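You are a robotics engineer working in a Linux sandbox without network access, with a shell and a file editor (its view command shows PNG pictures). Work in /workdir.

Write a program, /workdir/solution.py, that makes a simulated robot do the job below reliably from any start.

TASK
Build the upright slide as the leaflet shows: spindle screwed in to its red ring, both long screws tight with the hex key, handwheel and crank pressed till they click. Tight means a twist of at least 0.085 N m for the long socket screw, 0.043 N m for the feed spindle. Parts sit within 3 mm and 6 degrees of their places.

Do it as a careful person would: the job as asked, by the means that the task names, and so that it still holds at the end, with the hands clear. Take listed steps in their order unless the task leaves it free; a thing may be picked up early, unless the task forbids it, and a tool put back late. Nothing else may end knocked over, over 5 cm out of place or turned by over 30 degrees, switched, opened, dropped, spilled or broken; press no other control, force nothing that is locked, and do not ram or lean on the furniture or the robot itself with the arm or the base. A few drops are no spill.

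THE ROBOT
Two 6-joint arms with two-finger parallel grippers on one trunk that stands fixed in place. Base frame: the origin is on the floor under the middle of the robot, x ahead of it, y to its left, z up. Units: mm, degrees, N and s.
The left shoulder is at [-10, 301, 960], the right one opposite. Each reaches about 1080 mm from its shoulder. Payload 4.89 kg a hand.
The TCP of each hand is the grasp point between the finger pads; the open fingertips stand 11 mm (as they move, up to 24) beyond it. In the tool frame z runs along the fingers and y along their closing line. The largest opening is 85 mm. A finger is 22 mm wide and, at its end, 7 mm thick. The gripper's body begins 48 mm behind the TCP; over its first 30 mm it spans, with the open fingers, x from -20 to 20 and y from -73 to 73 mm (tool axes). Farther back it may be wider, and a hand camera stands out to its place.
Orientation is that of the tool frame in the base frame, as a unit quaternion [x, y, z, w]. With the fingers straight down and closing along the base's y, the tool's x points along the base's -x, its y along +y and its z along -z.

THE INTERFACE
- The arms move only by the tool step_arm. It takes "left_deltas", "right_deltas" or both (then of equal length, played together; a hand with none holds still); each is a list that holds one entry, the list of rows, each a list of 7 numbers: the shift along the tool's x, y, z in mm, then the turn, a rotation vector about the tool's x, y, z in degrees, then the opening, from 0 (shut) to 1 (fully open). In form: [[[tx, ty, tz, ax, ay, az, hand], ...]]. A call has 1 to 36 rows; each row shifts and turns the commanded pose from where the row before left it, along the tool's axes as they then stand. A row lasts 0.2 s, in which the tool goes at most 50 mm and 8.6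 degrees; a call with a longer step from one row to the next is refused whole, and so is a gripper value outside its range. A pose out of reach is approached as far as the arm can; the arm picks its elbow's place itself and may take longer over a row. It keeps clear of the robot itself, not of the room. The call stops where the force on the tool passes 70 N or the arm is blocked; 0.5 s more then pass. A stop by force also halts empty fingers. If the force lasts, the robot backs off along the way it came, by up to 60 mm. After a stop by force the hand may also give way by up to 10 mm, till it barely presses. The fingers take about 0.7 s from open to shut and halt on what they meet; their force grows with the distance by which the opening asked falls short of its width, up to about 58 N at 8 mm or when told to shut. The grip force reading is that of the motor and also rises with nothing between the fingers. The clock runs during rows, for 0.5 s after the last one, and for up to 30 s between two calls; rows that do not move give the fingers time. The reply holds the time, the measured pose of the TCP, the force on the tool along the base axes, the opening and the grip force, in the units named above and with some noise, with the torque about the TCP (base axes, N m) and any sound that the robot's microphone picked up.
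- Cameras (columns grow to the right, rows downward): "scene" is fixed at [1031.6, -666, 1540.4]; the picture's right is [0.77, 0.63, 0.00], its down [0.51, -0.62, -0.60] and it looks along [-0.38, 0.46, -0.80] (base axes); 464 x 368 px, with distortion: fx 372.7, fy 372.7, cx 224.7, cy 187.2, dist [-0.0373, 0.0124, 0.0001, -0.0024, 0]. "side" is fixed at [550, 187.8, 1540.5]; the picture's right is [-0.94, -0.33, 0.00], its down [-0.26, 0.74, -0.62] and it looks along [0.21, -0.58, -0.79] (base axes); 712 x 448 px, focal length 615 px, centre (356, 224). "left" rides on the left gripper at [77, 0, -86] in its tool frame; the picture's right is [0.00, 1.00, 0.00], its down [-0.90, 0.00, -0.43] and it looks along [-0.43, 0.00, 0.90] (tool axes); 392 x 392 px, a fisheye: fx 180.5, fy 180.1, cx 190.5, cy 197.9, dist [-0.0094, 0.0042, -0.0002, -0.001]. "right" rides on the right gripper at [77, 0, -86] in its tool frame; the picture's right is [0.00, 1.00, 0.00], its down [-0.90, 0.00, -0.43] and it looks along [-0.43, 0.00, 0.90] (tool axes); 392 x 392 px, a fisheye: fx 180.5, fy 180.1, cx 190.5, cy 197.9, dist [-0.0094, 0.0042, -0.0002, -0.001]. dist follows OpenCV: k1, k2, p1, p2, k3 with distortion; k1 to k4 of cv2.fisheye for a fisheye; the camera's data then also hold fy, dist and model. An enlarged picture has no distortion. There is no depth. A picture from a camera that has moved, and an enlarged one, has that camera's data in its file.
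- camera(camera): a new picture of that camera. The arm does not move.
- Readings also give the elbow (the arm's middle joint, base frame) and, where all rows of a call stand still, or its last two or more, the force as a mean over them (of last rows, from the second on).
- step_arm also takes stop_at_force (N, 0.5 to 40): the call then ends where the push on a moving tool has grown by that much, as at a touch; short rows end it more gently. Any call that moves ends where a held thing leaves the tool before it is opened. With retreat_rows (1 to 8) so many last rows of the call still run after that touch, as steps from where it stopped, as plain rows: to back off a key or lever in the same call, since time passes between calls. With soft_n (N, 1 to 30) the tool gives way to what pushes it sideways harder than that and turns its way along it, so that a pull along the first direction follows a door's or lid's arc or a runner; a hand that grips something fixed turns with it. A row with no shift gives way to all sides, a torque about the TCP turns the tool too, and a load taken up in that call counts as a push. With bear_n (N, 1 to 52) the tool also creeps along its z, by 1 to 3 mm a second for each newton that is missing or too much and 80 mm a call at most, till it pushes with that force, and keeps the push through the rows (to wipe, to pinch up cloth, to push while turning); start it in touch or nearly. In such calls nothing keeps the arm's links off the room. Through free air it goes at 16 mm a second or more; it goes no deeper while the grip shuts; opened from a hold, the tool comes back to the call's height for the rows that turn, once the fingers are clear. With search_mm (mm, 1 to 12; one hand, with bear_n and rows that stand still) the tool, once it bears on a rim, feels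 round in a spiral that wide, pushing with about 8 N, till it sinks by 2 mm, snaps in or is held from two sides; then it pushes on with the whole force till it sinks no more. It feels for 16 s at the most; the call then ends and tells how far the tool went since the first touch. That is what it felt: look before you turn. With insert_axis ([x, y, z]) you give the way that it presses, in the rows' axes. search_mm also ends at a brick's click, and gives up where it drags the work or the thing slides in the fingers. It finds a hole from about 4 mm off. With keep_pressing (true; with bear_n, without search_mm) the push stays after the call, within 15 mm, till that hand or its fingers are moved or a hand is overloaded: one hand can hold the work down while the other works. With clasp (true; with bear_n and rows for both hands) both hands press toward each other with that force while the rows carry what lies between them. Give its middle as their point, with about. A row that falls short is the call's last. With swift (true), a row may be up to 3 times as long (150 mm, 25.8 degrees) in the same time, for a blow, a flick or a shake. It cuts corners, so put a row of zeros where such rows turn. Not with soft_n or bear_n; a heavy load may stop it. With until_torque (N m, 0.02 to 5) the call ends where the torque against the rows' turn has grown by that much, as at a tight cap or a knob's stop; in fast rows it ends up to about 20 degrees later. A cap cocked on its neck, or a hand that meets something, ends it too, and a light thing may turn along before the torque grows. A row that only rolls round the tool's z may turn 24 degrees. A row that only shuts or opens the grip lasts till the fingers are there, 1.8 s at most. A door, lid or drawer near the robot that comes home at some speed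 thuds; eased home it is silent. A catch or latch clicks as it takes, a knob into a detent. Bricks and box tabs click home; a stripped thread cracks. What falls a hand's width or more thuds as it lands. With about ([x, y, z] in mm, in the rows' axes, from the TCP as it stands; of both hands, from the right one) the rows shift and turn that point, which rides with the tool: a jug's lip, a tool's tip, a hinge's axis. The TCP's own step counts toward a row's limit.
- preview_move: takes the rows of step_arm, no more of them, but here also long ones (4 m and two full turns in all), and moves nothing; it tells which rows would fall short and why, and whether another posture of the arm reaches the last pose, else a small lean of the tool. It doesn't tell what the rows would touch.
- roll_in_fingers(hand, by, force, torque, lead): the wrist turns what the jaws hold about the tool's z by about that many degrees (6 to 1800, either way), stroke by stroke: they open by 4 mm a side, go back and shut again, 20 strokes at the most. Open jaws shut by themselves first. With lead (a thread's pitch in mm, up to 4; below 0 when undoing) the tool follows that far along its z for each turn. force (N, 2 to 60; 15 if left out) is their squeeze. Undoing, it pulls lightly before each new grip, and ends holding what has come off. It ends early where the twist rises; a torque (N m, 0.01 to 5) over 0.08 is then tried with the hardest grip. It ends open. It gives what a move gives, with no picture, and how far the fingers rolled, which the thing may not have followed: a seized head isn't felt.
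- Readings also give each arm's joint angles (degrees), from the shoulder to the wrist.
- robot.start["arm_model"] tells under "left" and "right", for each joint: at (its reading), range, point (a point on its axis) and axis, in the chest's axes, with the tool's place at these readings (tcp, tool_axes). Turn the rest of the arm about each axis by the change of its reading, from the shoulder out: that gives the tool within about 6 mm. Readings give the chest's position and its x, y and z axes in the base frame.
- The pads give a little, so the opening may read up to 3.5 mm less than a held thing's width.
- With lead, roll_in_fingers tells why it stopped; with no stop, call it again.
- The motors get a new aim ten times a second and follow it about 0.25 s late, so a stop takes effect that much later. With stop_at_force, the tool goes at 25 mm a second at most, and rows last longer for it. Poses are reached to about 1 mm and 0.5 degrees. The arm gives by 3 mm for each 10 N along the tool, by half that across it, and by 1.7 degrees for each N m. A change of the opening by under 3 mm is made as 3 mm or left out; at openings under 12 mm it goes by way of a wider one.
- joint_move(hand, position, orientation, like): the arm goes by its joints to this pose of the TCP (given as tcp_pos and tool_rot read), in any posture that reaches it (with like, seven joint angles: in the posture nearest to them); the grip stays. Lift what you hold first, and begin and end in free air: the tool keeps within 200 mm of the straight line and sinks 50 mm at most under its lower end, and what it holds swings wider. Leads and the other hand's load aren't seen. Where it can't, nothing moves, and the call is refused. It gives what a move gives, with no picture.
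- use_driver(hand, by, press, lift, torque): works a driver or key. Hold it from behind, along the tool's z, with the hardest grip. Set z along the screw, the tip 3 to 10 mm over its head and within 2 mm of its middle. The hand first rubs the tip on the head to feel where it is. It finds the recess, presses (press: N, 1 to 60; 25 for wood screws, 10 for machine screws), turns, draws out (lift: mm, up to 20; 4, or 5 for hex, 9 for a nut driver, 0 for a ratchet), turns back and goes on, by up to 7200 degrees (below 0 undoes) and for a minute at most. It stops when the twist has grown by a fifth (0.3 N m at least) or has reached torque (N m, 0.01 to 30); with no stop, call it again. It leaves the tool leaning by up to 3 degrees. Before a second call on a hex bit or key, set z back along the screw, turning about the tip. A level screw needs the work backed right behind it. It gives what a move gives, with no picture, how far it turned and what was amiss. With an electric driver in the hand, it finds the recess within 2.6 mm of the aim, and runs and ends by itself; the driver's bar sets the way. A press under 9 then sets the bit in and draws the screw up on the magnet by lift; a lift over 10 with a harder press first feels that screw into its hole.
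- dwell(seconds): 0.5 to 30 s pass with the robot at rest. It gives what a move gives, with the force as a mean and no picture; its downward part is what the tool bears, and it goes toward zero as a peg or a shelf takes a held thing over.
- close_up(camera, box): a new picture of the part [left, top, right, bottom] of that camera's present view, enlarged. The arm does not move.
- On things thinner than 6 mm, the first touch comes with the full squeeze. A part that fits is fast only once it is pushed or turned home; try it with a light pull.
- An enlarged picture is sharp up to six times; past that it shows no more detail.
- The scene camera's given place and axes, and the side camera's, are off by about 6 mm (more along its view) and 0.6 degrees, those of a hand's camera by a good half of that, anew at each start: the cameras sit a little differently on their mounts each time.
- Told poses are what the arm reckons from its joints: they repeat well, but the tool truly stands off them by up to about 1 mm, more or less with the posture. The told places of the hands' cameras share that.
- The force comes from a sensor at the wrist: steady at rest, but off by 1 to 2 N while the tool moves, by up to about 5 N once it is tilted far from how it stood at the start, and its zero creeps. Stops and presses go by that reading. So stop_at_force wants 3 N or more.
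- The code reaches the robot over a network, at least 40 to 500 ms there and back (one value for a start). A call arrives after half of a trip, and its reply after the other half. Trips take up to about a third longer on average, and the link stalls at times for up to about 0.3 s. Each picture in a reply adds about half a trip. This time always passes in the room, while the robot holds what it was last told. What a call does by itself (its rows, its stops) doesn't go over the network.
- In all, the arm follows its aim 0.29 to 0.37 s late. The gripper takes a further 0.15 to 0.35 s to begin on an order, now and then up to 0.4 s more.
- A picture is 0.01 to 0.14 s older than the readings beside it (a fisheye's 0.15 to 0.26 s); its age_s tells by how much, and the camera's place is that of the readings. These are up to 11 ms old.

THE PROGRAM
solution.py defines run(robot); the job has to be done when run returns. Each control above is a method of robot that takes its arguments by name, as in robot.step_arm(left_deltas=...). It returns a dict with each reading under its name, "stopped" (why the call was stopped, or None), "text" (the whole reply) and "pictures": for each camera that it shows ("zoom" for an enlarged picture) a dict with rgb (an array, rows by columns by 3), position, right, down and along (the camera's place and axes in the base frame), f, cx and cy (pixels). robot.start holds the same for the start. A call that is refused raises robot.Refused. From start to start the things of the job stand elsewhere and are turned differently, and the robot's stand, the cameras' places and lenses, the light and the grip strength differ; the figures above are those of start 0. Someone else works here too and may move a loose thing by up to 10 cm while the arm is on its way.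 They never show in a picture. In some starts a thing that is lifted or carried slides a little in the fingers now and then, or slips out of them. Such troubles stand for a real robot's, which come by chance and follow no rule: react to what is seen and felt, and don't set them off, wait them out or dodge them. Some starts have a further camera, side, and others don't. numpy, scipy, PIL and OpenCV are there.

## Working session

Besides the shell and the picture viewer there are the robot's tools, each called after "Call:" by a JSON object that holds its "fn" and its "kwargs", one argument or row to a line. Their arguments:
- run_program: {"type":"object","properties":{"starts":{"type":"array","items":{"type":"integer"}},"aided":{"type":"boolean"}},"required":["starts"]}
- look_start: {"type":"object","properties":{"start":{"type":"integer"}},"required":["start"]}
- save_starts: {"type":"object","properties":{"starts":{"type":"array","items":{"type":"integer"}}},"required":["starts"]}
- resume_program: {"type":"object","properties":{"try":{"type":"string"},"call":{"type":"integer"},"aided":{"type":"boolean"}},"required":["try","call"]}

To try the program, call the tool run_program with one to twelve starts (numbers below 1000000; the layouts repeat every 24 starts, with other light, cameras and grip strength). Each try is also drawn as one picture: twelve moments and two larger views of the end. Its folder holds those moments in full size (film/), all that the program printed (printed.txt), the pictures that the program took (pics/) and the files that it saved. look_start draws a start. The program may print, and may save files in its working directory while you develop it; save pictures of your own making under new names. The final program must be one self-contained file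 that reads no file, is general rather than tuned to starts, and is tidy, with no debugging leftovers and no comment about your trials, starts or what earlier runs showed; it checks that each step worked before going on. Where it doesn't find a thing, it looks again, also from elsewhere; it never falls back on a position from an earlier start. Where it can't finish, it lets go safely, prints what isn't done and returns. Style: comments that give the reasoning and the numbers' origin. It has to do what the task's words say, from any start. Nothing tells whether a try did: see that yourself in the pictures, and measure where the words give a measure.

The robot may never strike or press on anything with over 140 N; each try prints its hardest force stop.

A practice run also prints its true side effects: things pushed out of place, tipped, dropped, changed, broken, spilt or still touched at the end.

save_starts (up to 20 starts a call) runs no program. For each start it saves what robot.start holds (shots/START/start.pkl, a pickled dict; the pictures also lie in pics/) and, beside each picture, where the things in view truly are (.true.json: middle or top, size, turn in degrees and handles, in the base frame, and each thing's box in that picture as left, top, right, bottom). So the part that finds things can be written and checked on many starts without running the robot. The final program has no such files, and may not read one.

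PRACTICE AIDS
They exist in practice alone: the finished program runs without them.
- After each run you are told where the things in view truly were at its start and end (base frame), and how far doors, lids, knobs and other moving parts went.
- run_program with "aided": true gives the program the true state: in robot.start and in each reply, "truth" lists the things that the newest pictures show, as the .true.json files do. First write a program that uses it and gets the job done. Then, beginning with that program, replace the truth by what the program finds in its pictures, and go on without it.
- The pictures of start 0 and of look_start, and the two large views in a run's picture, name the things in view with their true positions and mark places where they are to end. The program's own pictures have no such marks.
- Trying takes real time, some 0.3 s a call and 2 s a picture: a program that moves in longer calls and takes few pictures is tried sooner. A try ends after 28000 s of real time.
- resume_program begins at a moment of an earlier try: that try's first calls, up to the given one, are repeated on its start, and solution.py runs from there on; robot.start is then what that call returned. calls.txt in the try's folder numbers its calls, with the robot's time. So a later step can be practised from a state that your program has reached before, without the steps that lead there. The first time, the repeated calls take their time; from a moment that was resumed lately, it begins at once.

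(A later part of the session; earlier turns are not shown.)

```bash
cd /workdir && cat p3_bench.py
```

```text
# ------------------------------------------------------------------------------------ bench

# Colours as Picture.colours gives them: the mean and the spread seen across pictures.
MAT = ((0, 0, 0), (0.1, 0.1, 0.8))
WOOD = ((-0.8, 0.14, -0.4), (0.25, 0.15, 0.5))
WHITE = ((-0.38, -0.14, 0.7), (0.12, 0.1, 0.5))
BLACK = ((-0.39, -0.13, -1.0), (0.14, 0.12, 0.5))
STEEL = ((-0.33, -0.12, 0.3), (0.15, 0.12, 0.9))
COLOURS = {
    "foot": ((-0.13, -0.34, -0.1), (0.1, 0.1, 0.5)),
    "buffer ring": ((-1.7, -0.2, -1.0), (0.5, 0.2, 0.6)),
    "thrust ring": ((-0.52, 0.39, 0.25), (0.15, 0.18, 0.6)),
    "head plate": ((-0.36, -0.2, -0.5), (0.12, 0.1, 0.35)),
    "key": ((-0.14, -0.55, -0.3), (0.15, 0.2, 0.6)),
    "table": WHITE, "collar": WHITE, "handwheel": WHITE,
    "crank": BLACK, "screw": BLACK, "column": STEEL, "spindle": STEEL,
}

# The bench's frame lies on the mat under the first column, with x along the racks, away from
# the robot.  The racks are bolted down, so once they are found, so are the bench's edges and
# all else that is fixed to it.  The sizes were measured in the hand camera's pictures.
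NOMINAL_BENCH_HEIGHT = 740.0
RACKS = (Shape().box((-18, 108), (-17, 17), (0, 36)).box((-18, 108), (51, 85), (0, 36))
         .holes([0, 45], 104, 3.2, 4.1).holes([0, 45], 104, 6.5).holes([0, 45], 103.5, 7))  # and both columns
WOODWORK = (Shape().solid((-18, 108), (-17, 17), (0, 36)).solid((-18, 108), (51, 85), (0, 36))
            .solid((-22, 152), (163, 197), (0, 22)).solid((197, 231), (213, 247), (0, 32))
            .solid((153, 187), (10, 40), (0, 12)))
RACK_HOLES = {"column": [(0, 0), (45, 0)], "spindle": [(90, 0)], "screw": [(-3, 68), (33, 68)], "key": [(91, 68)]}
RACK_MOUTHS = {"column": face(7.6), "spindle": face(5.6), "screw": face(3.6), "key": face(3.5)}
RACK_FLOOR, RACK_DEPTH = 4.0, 32.0  # the holes end this far above the mat and are this deep
LOOSE_PARTS = ("foot", "table", "handwheel", "head plate", "collar", "crank", "thrust ring",
               "buffer ring", "buffer ring")
MAT_LOW, MAT_HIGH = np.array([-85, -590]), np.array([280, 160])  # the part of it that is free
LEAFLET_LEAN, LEAFLET_WIDTH = 27, 450
FIXTURES = (
    (Shape().solid((-85, 600), (-590, 690), (-40, 0)), np.eye(4)),  # bench top
    (WOODWORK, np.eye(4)),
    (Shape().solid((-30, 120), (-10, 10), (0, 6)).solid((-30, 120), (58, 78), (0, 6))
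     .solid((-34, 164), (170, 190), (0, 6)).solid((160, 180), (-3, 53), (0, 6))
     .solid((204, 224), (200, 260), (0, 6)), np.eye(4)),  # bolted tabs
    (Shape().solid((-15, 145), (172, 188), (0, 75)).solid((198, 230), (214, 246), (0, 150))
     .solid((-85, 280), (245, 690), (0, 60)), np.eye(4)),  # the other kit and its screwdriver
    (Shape().solid((0, 200), (165, 690), (0, 340)), shift(280 * X) @ turn(Y, LEAFLET_LEAN)),  # its leaflet
    (Shape().solid((-600, 600), (-700, -585), (-700, 900)), np.eye(4)),  # wall
    (Shape().solid((-1100, -186), (-700, -480), (-700, 900)), np.eye(4)),  # door frame
)


# The pose of a part that stands in it, how deep it is, and the face to aim by.
Hole = namedtuple("Hole", "pose depth mouth")


def leaflet(frame, ends):
    """A leaflet that leans back from its lower edge, which runs along the frame's y."""
    return Thing(Shape().solid((-5, 200), ends, (0, 340)), frame @ turn(Y, LEAFLET_LEAN))


def rack_guesses(pictures):
    """Frames at which wood on green, summed over the pictures, is laid out like the racks."""
    grid = level_grid([700, 0, NOMINAL_BENCH_HEIGHT + 25], 900, 5)
    evidence = np.mean([picture.likeness(WOOD, grid) - picture.likeness(MAT, grid)
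                        for picture in pictures], 0)
    rest = shift([-100, -110, 0])
    found = footprints(evidence, grid, WOODWORK, rest, range(-90, 91, 3), 3)
    return [(score, shift(-25 * Z) @ pose) for score, pose in found]


class Bench:
    """What is known to stand on the bench."""

    def __init__(self):
        self.frame = None
        self.fixtures, self.parts, self.holes = [], [], {}
        self.unsurveyed = True

    def set_frame(self, frame):
        self.frame = frame
        self.fixtures = [Thing(shape, frame @ pose) for shape, pose in FIXTURES]
        self.fixtures.append(leaflet(frame @ shift(235 * X), (-480, 170)))  # as near as it may be, until seen
        # The key's handle lies across its rack.
        self.holes = {kind: [Hole(frame @ upright([x, y, RACK_FLOOR], 90), RACK_DEPTH, RACK_MOUTHS[kind])
                             for x, y in spots] for kind, spots in RACK_HOLES.items()}
        self.parts = [Thing(SHAPES[kind], hole.pose, kind, hole)
                      for kind, holes in self.holes.items() for hole in holes]

    def find_leaflet(self, pictures):
        """The slide's leaflet stands loose; its lower edge is a long line between mat and white."""
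        def beside(frames, side):
            return np.array([carry(frame, np.outer(along, Y) + side * X) for frame in frames])

        along = np.arange(-320, 321, 10)
        frames = [self.frame @ upright([x, -150, 0], slant) for x in range(200, 380, 3) for slant in range(-20, 21)]
        before, behind = beside(frames, -5), beside(frames, 5)
        edges = np.max([picture.likeness(MAT, before) * picture.likeness(WHITE, behind) for picture in pictures], 0)
        best = edges.sum(1).argmax()
        seen = along[edges[best] > 0.5]
        if len(seen) >= 10:
            # It ends only where the mat is seen to go on past that line.
            beyond = beside([frames[best]], 20)[0]
            bare = along[np.max([picture.likeness(MAT, beyond) for picture in pictures], 0) > 0.5]
            first, last = np.percentile(seen, (15, 85))
            low, high = max([along[0], *bare[bare < first]]), min([along[-1], *bare[bare > last]])
            first, last = seen[(seen >= low) & (seen <= high)][[0, -1]]
            ends = max(low, last - LEAFLET_WIDTH), min(high, first + LEAFLET_WIDTH)
            self.fixtures[-1] = leaflet(frames[best], ends)

    @property
    def height(self):
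        return self.frame[2, 3]

    @property
    def middle(self):
        return carry(self.frame, [*(MAT_LOW + MAT_HIGH) / 2, 0])

    @property
    def things(self):
        """Until every loose part has been seen, the tallest of them might lie anywhere."""
        anywhere = Shape().solid(*zip(MAT_LOW, MAT_HIGH), (0, SHAPES["table"].high[2]))
        return self.known + [Thing(anywhere, self.frame)] * self.unsurveyed

    @property
    def known(self):
        return self.fixtures + self.parts

    def free_holes(self, kind):
        return [hole for hole in self.holes[kind] if all(part.hole is not hole for part in self.parts)]

    def gap(self, thing, pose, enough=40.0):
        """The least distance that a thing at this pose has from the mat's edges and other things."""
        points = carry(pose, thing.shape.surface(12))
        local = carry(inverse(self.frame), points)[:, :2]
        others = [other for other in self.known[1:] if other is not thing]
        return min((local - MAT_LOW).min(), *[other.distance(points, enough).min() for other in others])

    def room(self, spots, ignore=()):
        """How far points on the mat are from its near edges and from all known things, up to 120."""
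        points = np.stack([spots * [1, 1, 0] + (self.height + z) * Z for z in (3, 10)])
        gaps = [other.distance(points, 120).min(0) for other in self.known[1:] if other not in ignore]
        return np.min([*gaps, (carry(inverse(self.frame), spots)[..., :2] - MAT_LOW).min(-1)], 0)

    def proposals(self, pictures, part, rest, ignore):
        """Poses on the mat at which a part's footprint shows its colour, as (score, picture, pose)."""
        top, proposals = Thing(part.shape, rest).corners()[:, 2].max(), []
        yaws = [0] if part.name in ROUND_PARTS and abs(rest[2, 2]) > 0.99 else range(0, 360, 10)
        for picture in pictures:
            ray = picture.ray(np.array(picture.tone.shape[1::-1]) / 2)
            grid = level_grid(picture.eye + ray * (self.height + 0.8 * top - picture.eye[2]) / ray[2], 230, 2)
            # The floor and the bench's rim are as grey as steel, so they count for nothing.
            is_mat = (carry(inverse(self.frame), grid)[..., :2] > MAT_LOW + 6).all(-1)
            evidence = (2 * picture.likeness(COLOURS[part.name], grid) - 1) * is_mat
            for score, pose in footprints(evidence, grid, part.shape, rest, yaws, 8):
                pose = shift(-0.8 * top * Z) @ pose
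                if score > 0.2 and self.room(Thing(part.shape, pose).middle, ignore) > 3:
                    proposals.append((score, picture, pose))
        return sorted(proposals, key=lambda proposal: -proposal[0])

    def recognise(self, pictures, part, instead_of=(), least_quality=0.6):
        """The poses at which the pictures show a loose part, one for each place, the likeliest first.

        Its colour and footprint propose places, and its edges decide between them.
        """
        def near(thing, entries):
            return sum(length((other.middle - thing.middle)[:2]) < 25 for _, other in entries)

        ways, ignore, found = rests(part.name)[:1], [part, *instead_of], []
        others = [other for other in self.known if other not in ignore]
        if part.has_fallen:  # the racks, their tabs and the foot are broad enough to keep it up
            ways = rests(part.name)
            ignore += self.fixtures[1:3] + [other for other in self.parts if other.name == "foot"]
        for rest in ways:
            tried = []
            for score, picture, pose in self.proposals(pictures, part, rest, ignore):
                thing = Thing(part.shape, pose, part.name)
                if len(tried) < 8 and near(thing, tried) < 3:
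                    thing.pose = landed(thing, picture.eye, others) if part.has_fallen else pose
                    if in_sight(thing.middle[None], picture.eye, others).all():
                        thing.pose, quality, _ = match_lying(picture.behind(others), thing, 9, 12)
                        tried.append((score * quality * (quality > least_quality), thing))
            # Holes go right through, so a flat part on its back passes for upright as well.
            favour = 1.08 if rest[2, 2] < -0.9 and part.name != "table" else 1
            found += [(favour * merit, thing) for merit, thing in tried if merit > 0.15]
        found.sort(key=lambda entry: -entry[0])
        return [thing.pose for i, (_, thing) in enumerate(found) if not near(thing, found[:i])]


def landed(part, eye, others):
    """The pose of a fallen part that seems to lie on the mat, if other things in fact hold it up.

    That is the lowest along the line of sight, a rod at any slope, at which it cuts into none
    of them, give or take the error of its place.  It lies no higher than the racks are.
    """
    middle, axis = part.middle, part.pose[:3, 2]
    ray, slopes, errors = (eye - middle) / (eye - middle)[2], [0], [0 * X, 3 * X, -3 * X, 3 * Y, -3 * Y]
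    if part.shape.is_rod and abs(axis[2]) < 0.5:
        slopes, errors = sorted(range(-36, 37, 3), key=abs), errors + [8 * axis, -8 * axis]
    poses = [turn(np.cross(axis, Z), slope, middle) @ part.pose for slope in slopes]
    points = np.array([carry(pose, part.shape.surface(7)) for pose in poses])[:, None] + np.array(errors)[:, None]
    near = [other for other in others if other.distance(points[0, 0], 20).min() < 20]
    for lift in range(0, 42, 2):
        gaps = [other.distance(points + lift * ray, 1).min(-1) for other in near]
        fits = np.min([np.ones(points.shape[:2]), *gaps], 0).max(-1) > -0.8
        if fits.any():
            return shift(lift * ray) @ poses[fits.argmax()]
    return part.pose


def match_lying(picture, part, reach, yaw):
    """Matches a part that lies on a level face, both ways round if its ends differ."""
    is_level = abs(part.pose[2, 2]) > 0.99
    if is_level and part.name in ROUND_PARTS:
        return match(picture, part, flat_play(part.middle, reach))
    # A twin keeps the slope at which the part lies.
    axis = np.cross(np.cross(part.pose[:3, 2], Z), part.pose[:3, 2]) if part.shape.is_rod else Z
    twins = [Thing(part.shape, turn(axis / length(axis), 180, part.middle) @ part.pose)] * (part.name == "table" or not is_level)
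    return max((match(picture, thing, flat_play(part.middle, reach, yaw)) for thing in (part, *twins)),
               key=lambda found: found.quality)


def match_held(picture, part, spot, may_have_turned):
    """Matches a part that the pads hold at a spot: as it was grasped, slid down, or anyhow.

    The pads leave it a shift along them and a turn about the closing line.  From the camera, a
    slide down looks much like a shift across, so the plainest account that fits is taken.
    """
    (x, y, z), spot = picture.tool[:3, :3].T, carry(part.pose, spot)
    slight = [Play(x, 1.5, spot), Play(y, 1)] * may_have_turned
    if may_have_turned and (part.name not in ROUND_PARTS or part.pose[:3, 2] @ z > -0.9):
        slight.insert(0, Play(z, 1.5, spot))
    lean = [Play(y, 4, spot), Play(x, 1.2)] * may_have_turned
    accounts = [(0, lean + [Play(z, 0.6)]), (0.03, lean + [Play(-Z, 20)])]
    accounts += [(0.1, [Play(y, 15, spot), Play(x, 8), Play(z, 15)])] * may_have_turned
    results = []
    for doubt, plays in accounts:
        found = match(picture, part, slight + plays)
        strain = ((found.amounts / [play.span for play in slight + plays]) ** 2).sum()
        results.append((found.quality - doubt - 0.02 * strain, found))
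    return max(results, key=lambda result: result[0])[1]
```

```bash
cd /workdir && cat p4_hand.py
```

```text
# ------------------------------------------------------------------------------------- arms

# Link sizes, worked out from robot.start["arm_model"]: the wrist's offset from the plane of the
# arm, upper arm, forearm, the link between the wrist's bends, and from there to the TCP.
WRIST_OFFSET, UPPER_ARM, FOREARM, WRIST_LINK, TOOL_LENGTH = 134, 425, 392, 100, 242
LONGEST_SPAN = UPPER_ARM + FOREARM - 2.5
ROLL_LIMIT = 168  # the last joint stops at 175 degrees
FULL_OPENING = 85
NOMINAL_MOUNT = shift([76.6, 0, -85.5]) @ turn(Y, -25.45) @ turn(Z, 90)  # the camera in the tool
# Hand yaw and lean, distance, and the view's tilt and bearing; yaws count from the arm's direction.
CALIBRATION_VIEWS = ((0, 0, 170, 0, 0), (0, 0, 260, 0, 0), (0, 0, 190, 22, 180), (0, 0, 190, 22, 90),
                     (0, -35, 170, 28, 0), (0, 15, 170, 35, 180), (100, 0, 170, 0, 0), (-100, 0, 170, 0, 0))
ROUTE_MARGIN = 14  # fast moves stray a few mm from their line
SLIDE = 8  # with that margin, enough for a part that slides as far as the pads let it
ARM_MARGIN = 12  # where the arm stops; in passing, half of it will do
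CRUISING_HEIGHT = 50  # the table, the tallest loose part, is 42 high


def tip_reach(opening):
    """How far the fingertips stand beyond the TCP; they swing back as they open."""
    return np.interp(opening, [0, 12, 25, 42, 64, 85], [22.9, 23.2, 22.7, 21.2, 16.7, 9.7])


@functools.lru_cache(None)
def gripper(opening):
    """The hand's shape in the tool frame, as pictures of it show, and points on its surface."""
    shape, inner, tip = Shape(), opening / 2, tip_reach(opening)
    # Each finger's outer flank runs from its tip over a knuckle to a knee beside the palm.
    knee, knee_y = -61 - 0.28 * opening, 62 + opening / 12
    flank = [knee, tip - 51, tip - 18, tip - 6], [knee_y, inner + 32, inner + 13, inner + 7]
    levels = [*(tip - np.array([0, 6, 14, 22, 30, 38, 46, 55, 64, 74])), -97]
    for side in (-1, 1):
        for bottom, top in zip(levels, levels[1:]):
            outer, half_x = np.interp([top, bottom], *flank).max(), 11 + 3 * (top < tip - 23)
            shape.solid((-half_x, half_x), (side * inner, side * outer), (top, bottom))
        shape.solid((-20, 20), (side * inner, side * (inner + 14)), (-70, tip - 37))  # inner link
    shape.solid((-20, 20), (-42, 42), (-104, -55))  # palm
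    shape.solid((-39, 39), (-39, 39), (-170, -100), is_round=True)  # motor
    shape.solid((-55, -30), (-20, 20), (-122, -86))  # junction box
    # The camera and its bracket take up room, but can't block the camera's own view.
    camera = Shape().solid((62, 97), (-16, 16), (-118, -84)).solid((30, 62), (-16, 16), (-135, -110))
    points = np.vstack([shape.surface(7.5), camera.surface(9)])
    # Points where two solids meet lie inside the whole.
    inside = np.all([shape.distance(points + 0.5 * side * axis) < 0.1 for axis in (X, Y, Z) for side in (-1, 1)], 0)
    return shape, np.unique(points[~inside].round(1), axis=0)


def between(start, end, long_way=False, step=15.0, step_angle=5.0):
    """Poses from one to another: the hand's lean and its spin about the upright change evenly."""
    def split(pose):
        normal = np.cross(-Z, pose[:3, 2])
        lean = normal / (length(normal) + 1e-12) * np.arctan2(length(normal), -pose[2, 2])
        return lean, heading(-Rotation.from_rotvec(-lean).apply(pose[:3, 0]))
    (lean0, yaw0), (lean1, yaw1) = split(start), split(end)
    spin = wrapped(yaw1 - yaw0)
    spin -= 360 * np.sign(spin) * long_way
    way, angle = end[:3, 3] - start[:3, 3], abs(spin) + np.degrees(length(lean1 - lean0))
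    count = int(max(length(way) / step, angle / step_angle)) + 1
    poses = []
    for share in np.arange(1, count + 1) / count:
        pose = tool_pose(start[:3, 3] + share * way, yaw0 + share * spin)
        pose[:3, :3] = cv2.Rodrigues(lean0 + share * (lean1 - lean0))[0] @ pose[:3, :3]
        poses.append(pose)
    return poses


def least_gap(spots, obstacles, enough, radii=0.0):
    """The least gap, up to `enough`, from points or balls to the obstacles."""
    (things, lows, highs), reach = obstacles, np.max(radii) + enough
    near = np.flatnonzero(((spots.max(0) + reach > lows) & (spots.min(0) - reach < highs)).all(1))
    return min([enough, *[(things[i].distance(spots, reach) - radii).min() for i in near]])


def around(point, field):
    return point + field / 2 * np.array([X, -X, Y, -Y, (X + Y) / 1.5, (X - Y) / 1.5, (Y - X) / 1.5, -(X + Y) / 1.5])


class Hand:
    """One arm with its gripper and camera."""

    def __init__(self, robot, name, bench):
        self.robot, self.name, self.bench = robot, name, bench
        self.side = 1 if name == "left" else -1
        start = self.reply = robot.start
        self.shoulder = np.add(start["arm_model"][name]["point"][0], start["chest position"])
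        self.lens = start["pictures"][name]
        self.mount = NOMINAL_MOUNT
        self.opening = FULL_OPENING  # as last asked for
        self.held, self.hold = None, None  # the part in the fingers and its pose in the tool frame
        self.held_width = None
        self.is_askew = False  # whether the held part sits in some way that can't be measured
        self.rough_hold = None  # as at the grasp; measuring starts from here, so errors don't add up
        self.sounds = []
        self.other = None

    # Readings

    def reading(self, key):
        return self.reply[f"{self.name}_{key}"]

    @property
    def pose(self):
        pose = shift(self.reading("tcp_pos"))
        pose[:3, :3] = Rotation.from_quat(self.reading("tool_rot")).as_matrix()
        return pose

    @property
    def width(self):
        return self.reading("gripper_width")

    @property
    def slide(self):
        """How far the held part has been seen to slide since it was grasped."""
        return abs(self.hold - self.rough_hold)[2, 3]

    # Reach and room

    def posture(self, pose):
        """The last joint's angle and balls (x, y, z, radius) that cover the arm; None out of reach."""
        axis = pose[:3, 2]
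        wrist = pose[:3, 3] - TOOL_LENGTH * axis - self.shoulder
        if length(wrist[:2]) < 2 * WRIST_OFFSET:
            return None
        bearing = np.radians(heading(wrist)) + self.side * np.arcsin(WRIST_OFFSET / length(wrist[:2]))
        outward = np.array([np.cos(bearing), np.sin(bearing), 0])
        leftward = np.array([-outward[1], outward[0], 0])
        link = np.cross(axis, leftward)
        if length(link) < 0.5:  # the wrist would be near its singular posture
            return None
        link /= length(link)
        bend, inward = wrist - WRIST_LINK * link, -self.side * leftward
        span = np.hypot(bend @ outward, bend[2])
        roll = np.degrees(np.arctan2(-link @ pose[:3, 1], -link @ pose[:3, 0]))
        if not 200 < span < LONGEST_SPAN or abs(roll) > ROLL_LIMIT:
            return None
        rise = np.arctan2(bend[2], bend @ outward) + np.arccos(
            (UPPER_ARM ** 2 + span ** 2 - FOREARM ** 2) / (2 * UPPER_ARM * span))
        elbow = UPPER_ARM * (np.cos(rise) * outward + np.sin(rise) * Z)
        hub = bend - WRIST_OFFSET * inward
        limbs = ((138 * inward, elbow + 138 * inward, 60, 9), (elbow + 150 * inward, elbow, 62, 4),
                 (elbow, hub, 56, 14), (hub, bend, 44, 5),
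                 (bend - 20 * link, wrist, 44, 4), (wrist - 20 * axis, wrist + 90 * axis, 42, 4))
        return roll, np.vstack([np.c_[np.linspace(a, b, count) + self.shoulder, np.full(count, radius)]
                                for a, b, radius, count in limbs])

    def obstacles(self, ignore=()):
        """All that this arm must not touch, the other arm included, each with its bounding box."""
        things = [thing for thing in self.bench.things if thing is not self.held and thing not in ignore]
        other, posture = Shape(), self.other.posture(self.other.pose)
        for *middle, radius in posture[1] if posture else ():
            other.solid(*[(value - radius, value + radius) for value in middle], is_round=True)
        things.append(Thing(Shape().solid((-100, 100), (-75, 75), (-170, 25)), self.other.pose))
        things += [Thing(other, np.eye(4))] * bool(posture)
        corners = np.array([thing.corners() for thing in things])
        return things, corners.min(1), corners.max(1)

    def arm_gap(self, pose, obstacles, enough=ARM_MARGIN):
        """The least gap, up to `enough`, from the arm's links to anything."""
        posture = self.posture(pose)
        if posture is None:
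            return -np.inf
        return least_gap(posture[1][:, :3], obstacles, enough, posture[1][:, 3])

    def clearance(self, pose, obstacles, opening=None, load=None, enough=ROUTE_MARGIN, margin=ARM_MARGIN):
        """The least gap, up to `enough`, from the hand and its load (tool frame points) to anything.

        Where the arm's links don't keep their margin, there is none at all.
        """
        if self.arm_gap(pose, obstacles, margin + 1) < margin:
            return -np.inf
        points = gripper(round(self.width if opening is None else opening))[1]
        return least_gap(carry(pose, points if load is None else np.vstack([points, load])), obstacles, enough)

    def load(self):
        """Points on the held part, in the tool frame, as it is and as it would be after a slide."""
        if self.held is None:
            return None
        points = carry(self.hold, self.held.shape.surface(8))
        return np.vstack([points, points - SLIDE * self.pose[2, :3]])

    def raised(self, pose, height):
        """The pose at this height or above, drawn toward the shoulder if the arm's reach needs it."""
        inward = (self.shoulder - pose[:3, 3]) * [1, 1, 0]
        for pull in range(0, 200, 8):
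            corner = shift(max(0, height - pose[2, 3]) * Z + pull * inward / length(inward)) @ pose
            if self.posture(corner):
                break
        return corner

    def route(self, goal, start=None):
        """The lowest clear way as legs of (end, whether it spins the long way, least gap), or None."""
        start, obstacles, load = self.pose if start is None else start, self.obstacles(), self.load()
        margin = np.clip(self.arm_gap(start, obstacles) - 2, -20, ARM_MARGIN / 2)
        ends = [(pose[:3, 3], max(self.clearance(pose, obstacles, load=load, margin=margin), -5))
                for pose in (start, goal)]
        if ends[1][1] < 1:
            return None

        def leg(begin, end, long_way):
            poses, least = between(begin, end, long_way), np.inf
            postures = [self.posture(pose) for pose in poses]
            if None in postures or abs(np.diff([roll for roll, _ in postures])).max(initial=0) > 40:
                return None
            for pose in poses:
                # Straight over the ends a narrow gap will do; it has to open up away from them.
                wanted = [min(gap - 1, 2) + 0.4 * length((pose[:3, 3] - spot)[:2]) for spot, gap in ends]
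                gap = self.clearance(pose, obstacles, load=load, margin=margin)
                if gap < min(ROUTE_MARGIN - 1, *wanted):
                    return None
                least = min(least, gap)
            return end, long_way, least

        def over(pose, height):
            # Loose parts may have been moved, so all but short ways pass over the tallest of them.
            points = np.vstack([gripper(round(self.width))[1], *[load] * (load is not None)])
            lacking = self.bench.height + CRUISING_HEIGHT - carry(pose, points)[:, 2].min()
            is_far = length((goal - start)[:2, 3]) > 25
            return self.raised(pose, max(height, pose[2, 3] + lacking * is_far))

        def ways():
            heights = np.arange(min(start[2, 3], goal[2, 3], 1090), 1100, 25)
            yield from ([over(start, height), over(goal, height)] for height in heights)
            # Far out, the arm can rise only by drawing in, and may first have to swing clear.
            for height, swing in itertools.product(heights[::-2], (8, -8)):
                aside = turn(Z, swing, self.shoulder) @ over(start, 0)
                yield [over(start, 0), aside, over(aside, height), over(goal, height)]
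            # Last come ways round by a hub, which had better be over the bench.
            bearing = heading(start[:3, 3] + goal[:3, 3] - 2 * self.shoulder)
            for reach, height in itertools.product((760, 660, 560), (940, 1000, 1060)):
                hub = upright(self.shoulder, bearing) @ tool_pose([reach, 0, 110], 0)
                yield [over(start, height), hub, over(goal, height)]

        for corners in ways():
            legs = []
            for begin, end in zip([start, *corners], [*corners, goal]):
                if not np.allclose(begin, end) and None not in legs:
                    legs.append(leg(begin, end, False) or leg(begin, end, True))
            if None not in legs:
                return legs
        return None

    # Moving

    def call(self, control, **arguments):
        try:
            self.reply = getattr(self.robot, control)(**arguments)
        except self.robot.Refused as refusal:
            raise Setback(f"{control} was refused: {refusal}") from None
        self.sounds += [line for line in self.reply["text"].splitlines() if line.startswith("heard")]
        if self.held is not None:
            self.held.pose = self.pose @ self.hold
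            if self.width < self.held_width / 2:
                part, self.held = self.held, None
                raise Dropped(part)
            if abs(self.width - self.held_width) > 2.5 and not self.is_askew:
                self.is_askew = True
                raise Setback(f"the {self.held.name} has turned in the fingers")
        return self.reply["stopped"]

    def play(self, rows, **options):
        """Runs rows of six numbers; returns why they were stopped, if they were."""
        rows = [[*map(float, row), self.opening / FULL_OPENING] for row in rows]
        for first in range(0, len(rows), 36):
            stopped = self.call("step_arm", **{f"{self.name}_deltas": [rows[first:first + 36]]}, **options)
            if stopped:
                return stopped
        return None

    def follow(self, poses, rest=0, **options):
        """Rows are reckoned from where the tool is read to be, so no error adds up between moves."""
        poses = [self.pose, *poses]
        rows = [np.r_[(inverse(a) @ b)[:3, 3], rotation_between(a, b)] for a, b in zip(poses, poses[1:])]
        return self.play(rows + [np.zeros(6)] * rest, **options)

    def line(self, goal, step=40.0, long_way=False, **options):
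        return self.follow(between(self.pose, goal, long_way, step, 8.3), **options)

    def rise(self, distance, step=20.0, **options):
        """Straight up, as far as the arm reaches."""
        poses = [pose for pose in between(self.pose, shift(distance * Z) @ self.pose, step=2) if self.posture(pose)]
        if poses:
            self.line(poses[-1], step, **options)

    def back_off(self):
        """Draws the open fingers off what they held: back along them, or else straight up."""
        goal = self.pose @ shift(-28 * Z)
        if self.posture(goal):
            self.line(goal, step=10)
        else:
            self.rise(28, step=10)

    def lower(self, distance, force, step=3.0, **options):
        """Straight down until something pushes back; True if it did."""
        return bool(self.line(shift(-distance * Z) @ self.pose, step, stop_at_force=force, **options))

    def travel(self, goal):
        """Goes to a pose by a clear way, slowly where that is narrow, and comes to rest."""
        legs = self.route(goal)
        if legs is None:
            raise Unreachable("no clear way for the arm")
        for end, long_way, gap in legs:
            # A part that slips out flies on at the hand's speed, so loads are carried at 0.1 m/s.
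            step = 14 if gap <= 9 else 20 if self.held else 40
            stopped = self.line(end, step, long_way, rest=3 * (end is legs[-1][0]))
            if stopped:
                raise Setback(f"a move was {stopped}")

    def regroup(self):
        """Leaves a corner for a pose high over the mat, by way of any pose near by that leads there."""
        middle = self.bench.middle
        goal = self.raised(tool_pose(middle, heading(middle - self.shoulder)), middle[2] + 300)
        for way, twist in np.random.default_rng(0).uniform(-1, 1, (60, 2, 3)) * np.linspace(0, 1, 60)[:, None, None]:
            via = shift(100 * way) @ self.pose @ turn(twist, 25)
            if self.posture(via) and self.route(via) is not None and self.route(goal, via) is not None:
                self.travel(via)
                return self.travel(goal)

    def settle(self, goal, point=(0, 0, 0), within=0.35):
        """Works off the joints' play until a point of the tool frame stands where the goal has it.

        Each try ends going down, so that going on downward does not shift the play again.
        Turning back takes the play along, about 0.6 mm, so small misses are made up only in part.
        """
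        for tries in range(4):
            miss = carry(goal, point) - carry(self.pose, point)
            askew = length(rotation_between(self.pose, goal))
            if length(miss[:2]) < within and abs(miss[2]) < 1.5 and askew < 0.6:
                return
            share = 0.4 if tries and length(miss) < 1.2 else 1
            aim = goal if askew > 0.5 else shift(share * miss) @ self.pose
            above = [shift(height * Z) @ aim for height in (5, 2.5, 0)]
            self.follow(between(self.pose, above[0]) + above, rest=1)

    def roll(self, degrees, rest=0, **options):
        """Turns the hand about its own axis, in the longest rows that are allowed for it."""
        count = int(abs(degrees) / 24) + 1
        return self.play([[0, 0, 0, 0, 0, degrees / count]] * count + [np.zeros(6)] * rest, **options)

    def pause(self):
        self.play([np.zeros(6)] * 5)

    def set_fingers(self, opening):
        self.opening = opening
        self.play([np.zeros(6)] * 2)

    # Looking

    def snap(self, points):
        """An enlarged picture that takes in these points."""
        pixels = project(self.lens, self.pose @ self.mount, points)
        size = self.lens["rgb"].shape[0]
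        # A sixth of the view is as sharp as it gets; boxes much over 160 px come back distorted.
        box = int(np.clip(np.ptp(pixels, axis=0).max(), size / 6 + 1, 160))
        left, top = np.clip((pixels.min(0) + pixels.max(0) - box) / 2, 0, size - box).astype(int).tolist()
        data = self.robot.close_up(camera=self.name, box=[left, top, left + box, top + box])["pictures"]["zoom"]
        # The picture's axes have one more decimal than the tool's reading, so they give its turn.
        tool = moved_to(camera_pose(data) @ inverse(NOMINAL_MOUNT), self.pose[:3, 3])
        blockers = [Thing(gripper(max(0, round(self.width - 3)))[0], tool)] + [self.held] * bool(self.held)
        return Picture(data, tool @ self.mount, tool, blockers)

    def look(self, point, field, *arguments, **options):
        """Goes to a view of a spot and takes an enlarged picture that is `field` wide there."""
        pose = self.view(point, field, *arguments, **options)
        if pose is None:
            raise Unreachable("no place from which to look")
        self.travel(pose)
        return self.snap(around(point, field))

    def view(self, point, field, distance=160.0, like=None, bearing=None, tilts=(0, 8, 16, 24, 32, 40)):
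        """The tool's pose for seeing a spot from as nearly straight above as the arm allows, or None.

        From there a place doesn't depend on heights, and with the hand turned as it will be
        to work there (`like`), the errors of the arm and the camera's mount largely cancel.
        The view tilts toward the shoulder if it must, or toward `bearing` if that is given.
        """
        like = self.pose if like is None else like
        bearing = heading(self.shoulder - point) if bearing is None else bearing
        turns = [like] + [tool_pose(point, yaw, lean) for lean in (0, -20, 20, -40, 40) for yaw in range(0, 360, 20)]
        options = []
        for tilt, extra, hand in itertools.product(tilts, (0, 30, 60, 100), turns):
            ray = -(upright((0, 0, 0), bearing) @ turn(Y, tilt))[:3, 2]
            camera = hand[:3, :3] @ self.mount[:3]
            if ray @ camera[:, 2] > np.cos(np.radians(38)):
                cost = 6 * tilts.index(tilt) ** 1.3 + extra / 10 + length(rotation_between(like, hand)) / 12
                options.append((cost + 2 * (hand is not like), moved_to(hand, point - (distance + extra) * ray - camera[:, 3])))
        spots = point + min(0.25 * field, 30) * np.array([0 * X, X, -X, Y, -Y])
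        obstacles, load = self.obstacles(), self.load()

        def is_good(pose):
            own = [Thing(gripper(round(self.width))[0], pose)]
            own += [Thing(self.held.shape, pose @ self.hold)] if self.held else []
            return (self.posture(pose) and in_sight(spots, carry(pose, self.mount[:3, 3]), own).all()
                    and self.clearance(pose, obstacles, load=load) >= ROUTE_MARGIN - 2)

        good = filter(is_good, (pose for _, pose in sorted(options, key=lambda option: option[0])))
        return next((pose for pose in itertools.islice(good, 8) if self.route(pose) is not None), None)

    def measure_hold(self, is_at_seat=False):
        """Measures how the held part sits in the fingers; False if the picture doesn't show it well."""
        part = self.held
        points = carry(part.pose, part.shape.surface(8))
        picture = self.snap(part.middle + 1.25 * (np.vstack([points, points - 6 * Z]) - part.middle))
        # At its seat, a rod's tip is hidden or may be taken for the rim of the hole.
        is_tip_seen = not (is_at_seat and part.shape.is_rod)
        part.pose = picture.tool @ (self.rough_hold if is_tip_seen else self.hold)
        found = match_held(picture, part, GRIPS[part.name][0].spot, is_tip_seen)
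        if found.quality > 0.5:
            self.hold = inverse(picture.tool) @ found.pose
        part.pose = self.pose @ self.hold
        return found.quality > 0.5

    def sight(self, anchors):
        """Views of the two column tops from all sides, as (picture, which column, pixel).

        Turning the hand shows where the camera sits across it; leaning it shows how far along.
        """
        middle, sightings = anchors.mean(0), []
        outward = heading(middle - self.shoulder)
        for yaw, lean, distance, tilt, bearing in CALIBRATION_VIEWS:
            try:
                picture = self.look(middle, 80, distance, tool_pose(middle, outward + yaw, lean),
                                    outward + bearing, (tilt,))
            except Unreachable:
                continue
            for i, anchor in enumerate(anchors):
                found = match(picture, Thing(COLUMN_TOP, shift(anchor)), flat_play(anchor, 12))
                if found.quality > 0.65:
                    sightings.append((picture, i, picture.project(found.pose[:3, 3])))
        if len(sightings) < 1.2 * len(CALIBRATION_VIEWS):
            raise Setback("too few views of the columns to calibrate the camera")
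        return sightings

    def calibrate(self, sightings, anchors, height_error):
        """Finds the camera's true mount and returns the places of the sighted column tops."""
        def unpack(values):
            mount = NOMINAL_MOUNT @ shift(values[:3]) @ turn(values[3:6], 1)
            return mount, anchors + np.c_[values[7:].reshape(2, 2), [values[6]] * 2]

        def misses(values):
            mount, places = unpack(values)
            seen = [(project(picture.lens, picture.tool @ mount, places[i]) - pixel)
                    * length(places[i] - picture.eye) / picture.lens["f"] for picture, i, pixel in sightings]
            # A sighting is good to 0.2 mm; the mount is said to be off by some 4 mm and 0.4 degrees.
            return np.r_[np.ravel(seen) / 0.2, values[:7] / [4, 4, 6, 0.4, 0.4, 0.4, height_error]]

        solution = least_squares(misses, np.zeros(11), loss="soft_l1")
        if np.median(abs(solution.fun)) > 1.5:
            raise Setback("the views of the columns disagree")
        self.mount, places = unpack(solution.x)
        return places

    def touch(self, point):
        """Rests the shut fingertips on a point; returns how much higher than that they stopped."""
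        self.set_fingers(0)
        poses = [tool_pose(point + (tip_reach(0) + 12) * Z, yaw) for yaw in range(0, 360, 30)]
        obstacles = self.obstacles()
        pose = max(poses, key=lambda pose: self.clearance(pose, obstacles, enough=8)
                   - length(rotation_between(self.pose, pose)) / 100)
        self.travel(pose)
        self.settle(pose, within=0.5)
        if not self.lower(19, force=5, step=1.2):
            self.rise(19)
            raise Setback("nothing is felt where a part should be")
        return self.pose[2, 3] - tip_reach(0) - point[2]

    def draw_in(self):
        """Pulls the hand a stretch toward its shoulder, which is safe before the room is known."""
        inward = (self.shoulder - self.pose[:3, 3]) * [1, 1, 0]
        if length(inward) > 450:
            self.line(shift(90 * inward / length(inward) + 20 * Z) @ self.pose, rest=3)

    def park(self):
        """Folds the arm in, as far out of the other's way as the room allows."""
        for bearing in range(15, -75, -15):
            pose = turn(Z, self.side * bearing, self.shoulder) @ tool_pose(self.shoulder + [390, 0, 130], 0)
            if self.clearance(pose, self.obstacles(), enough=50) >= 50 and self.route(pose) is not None:
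                return self.travel(pose)
```

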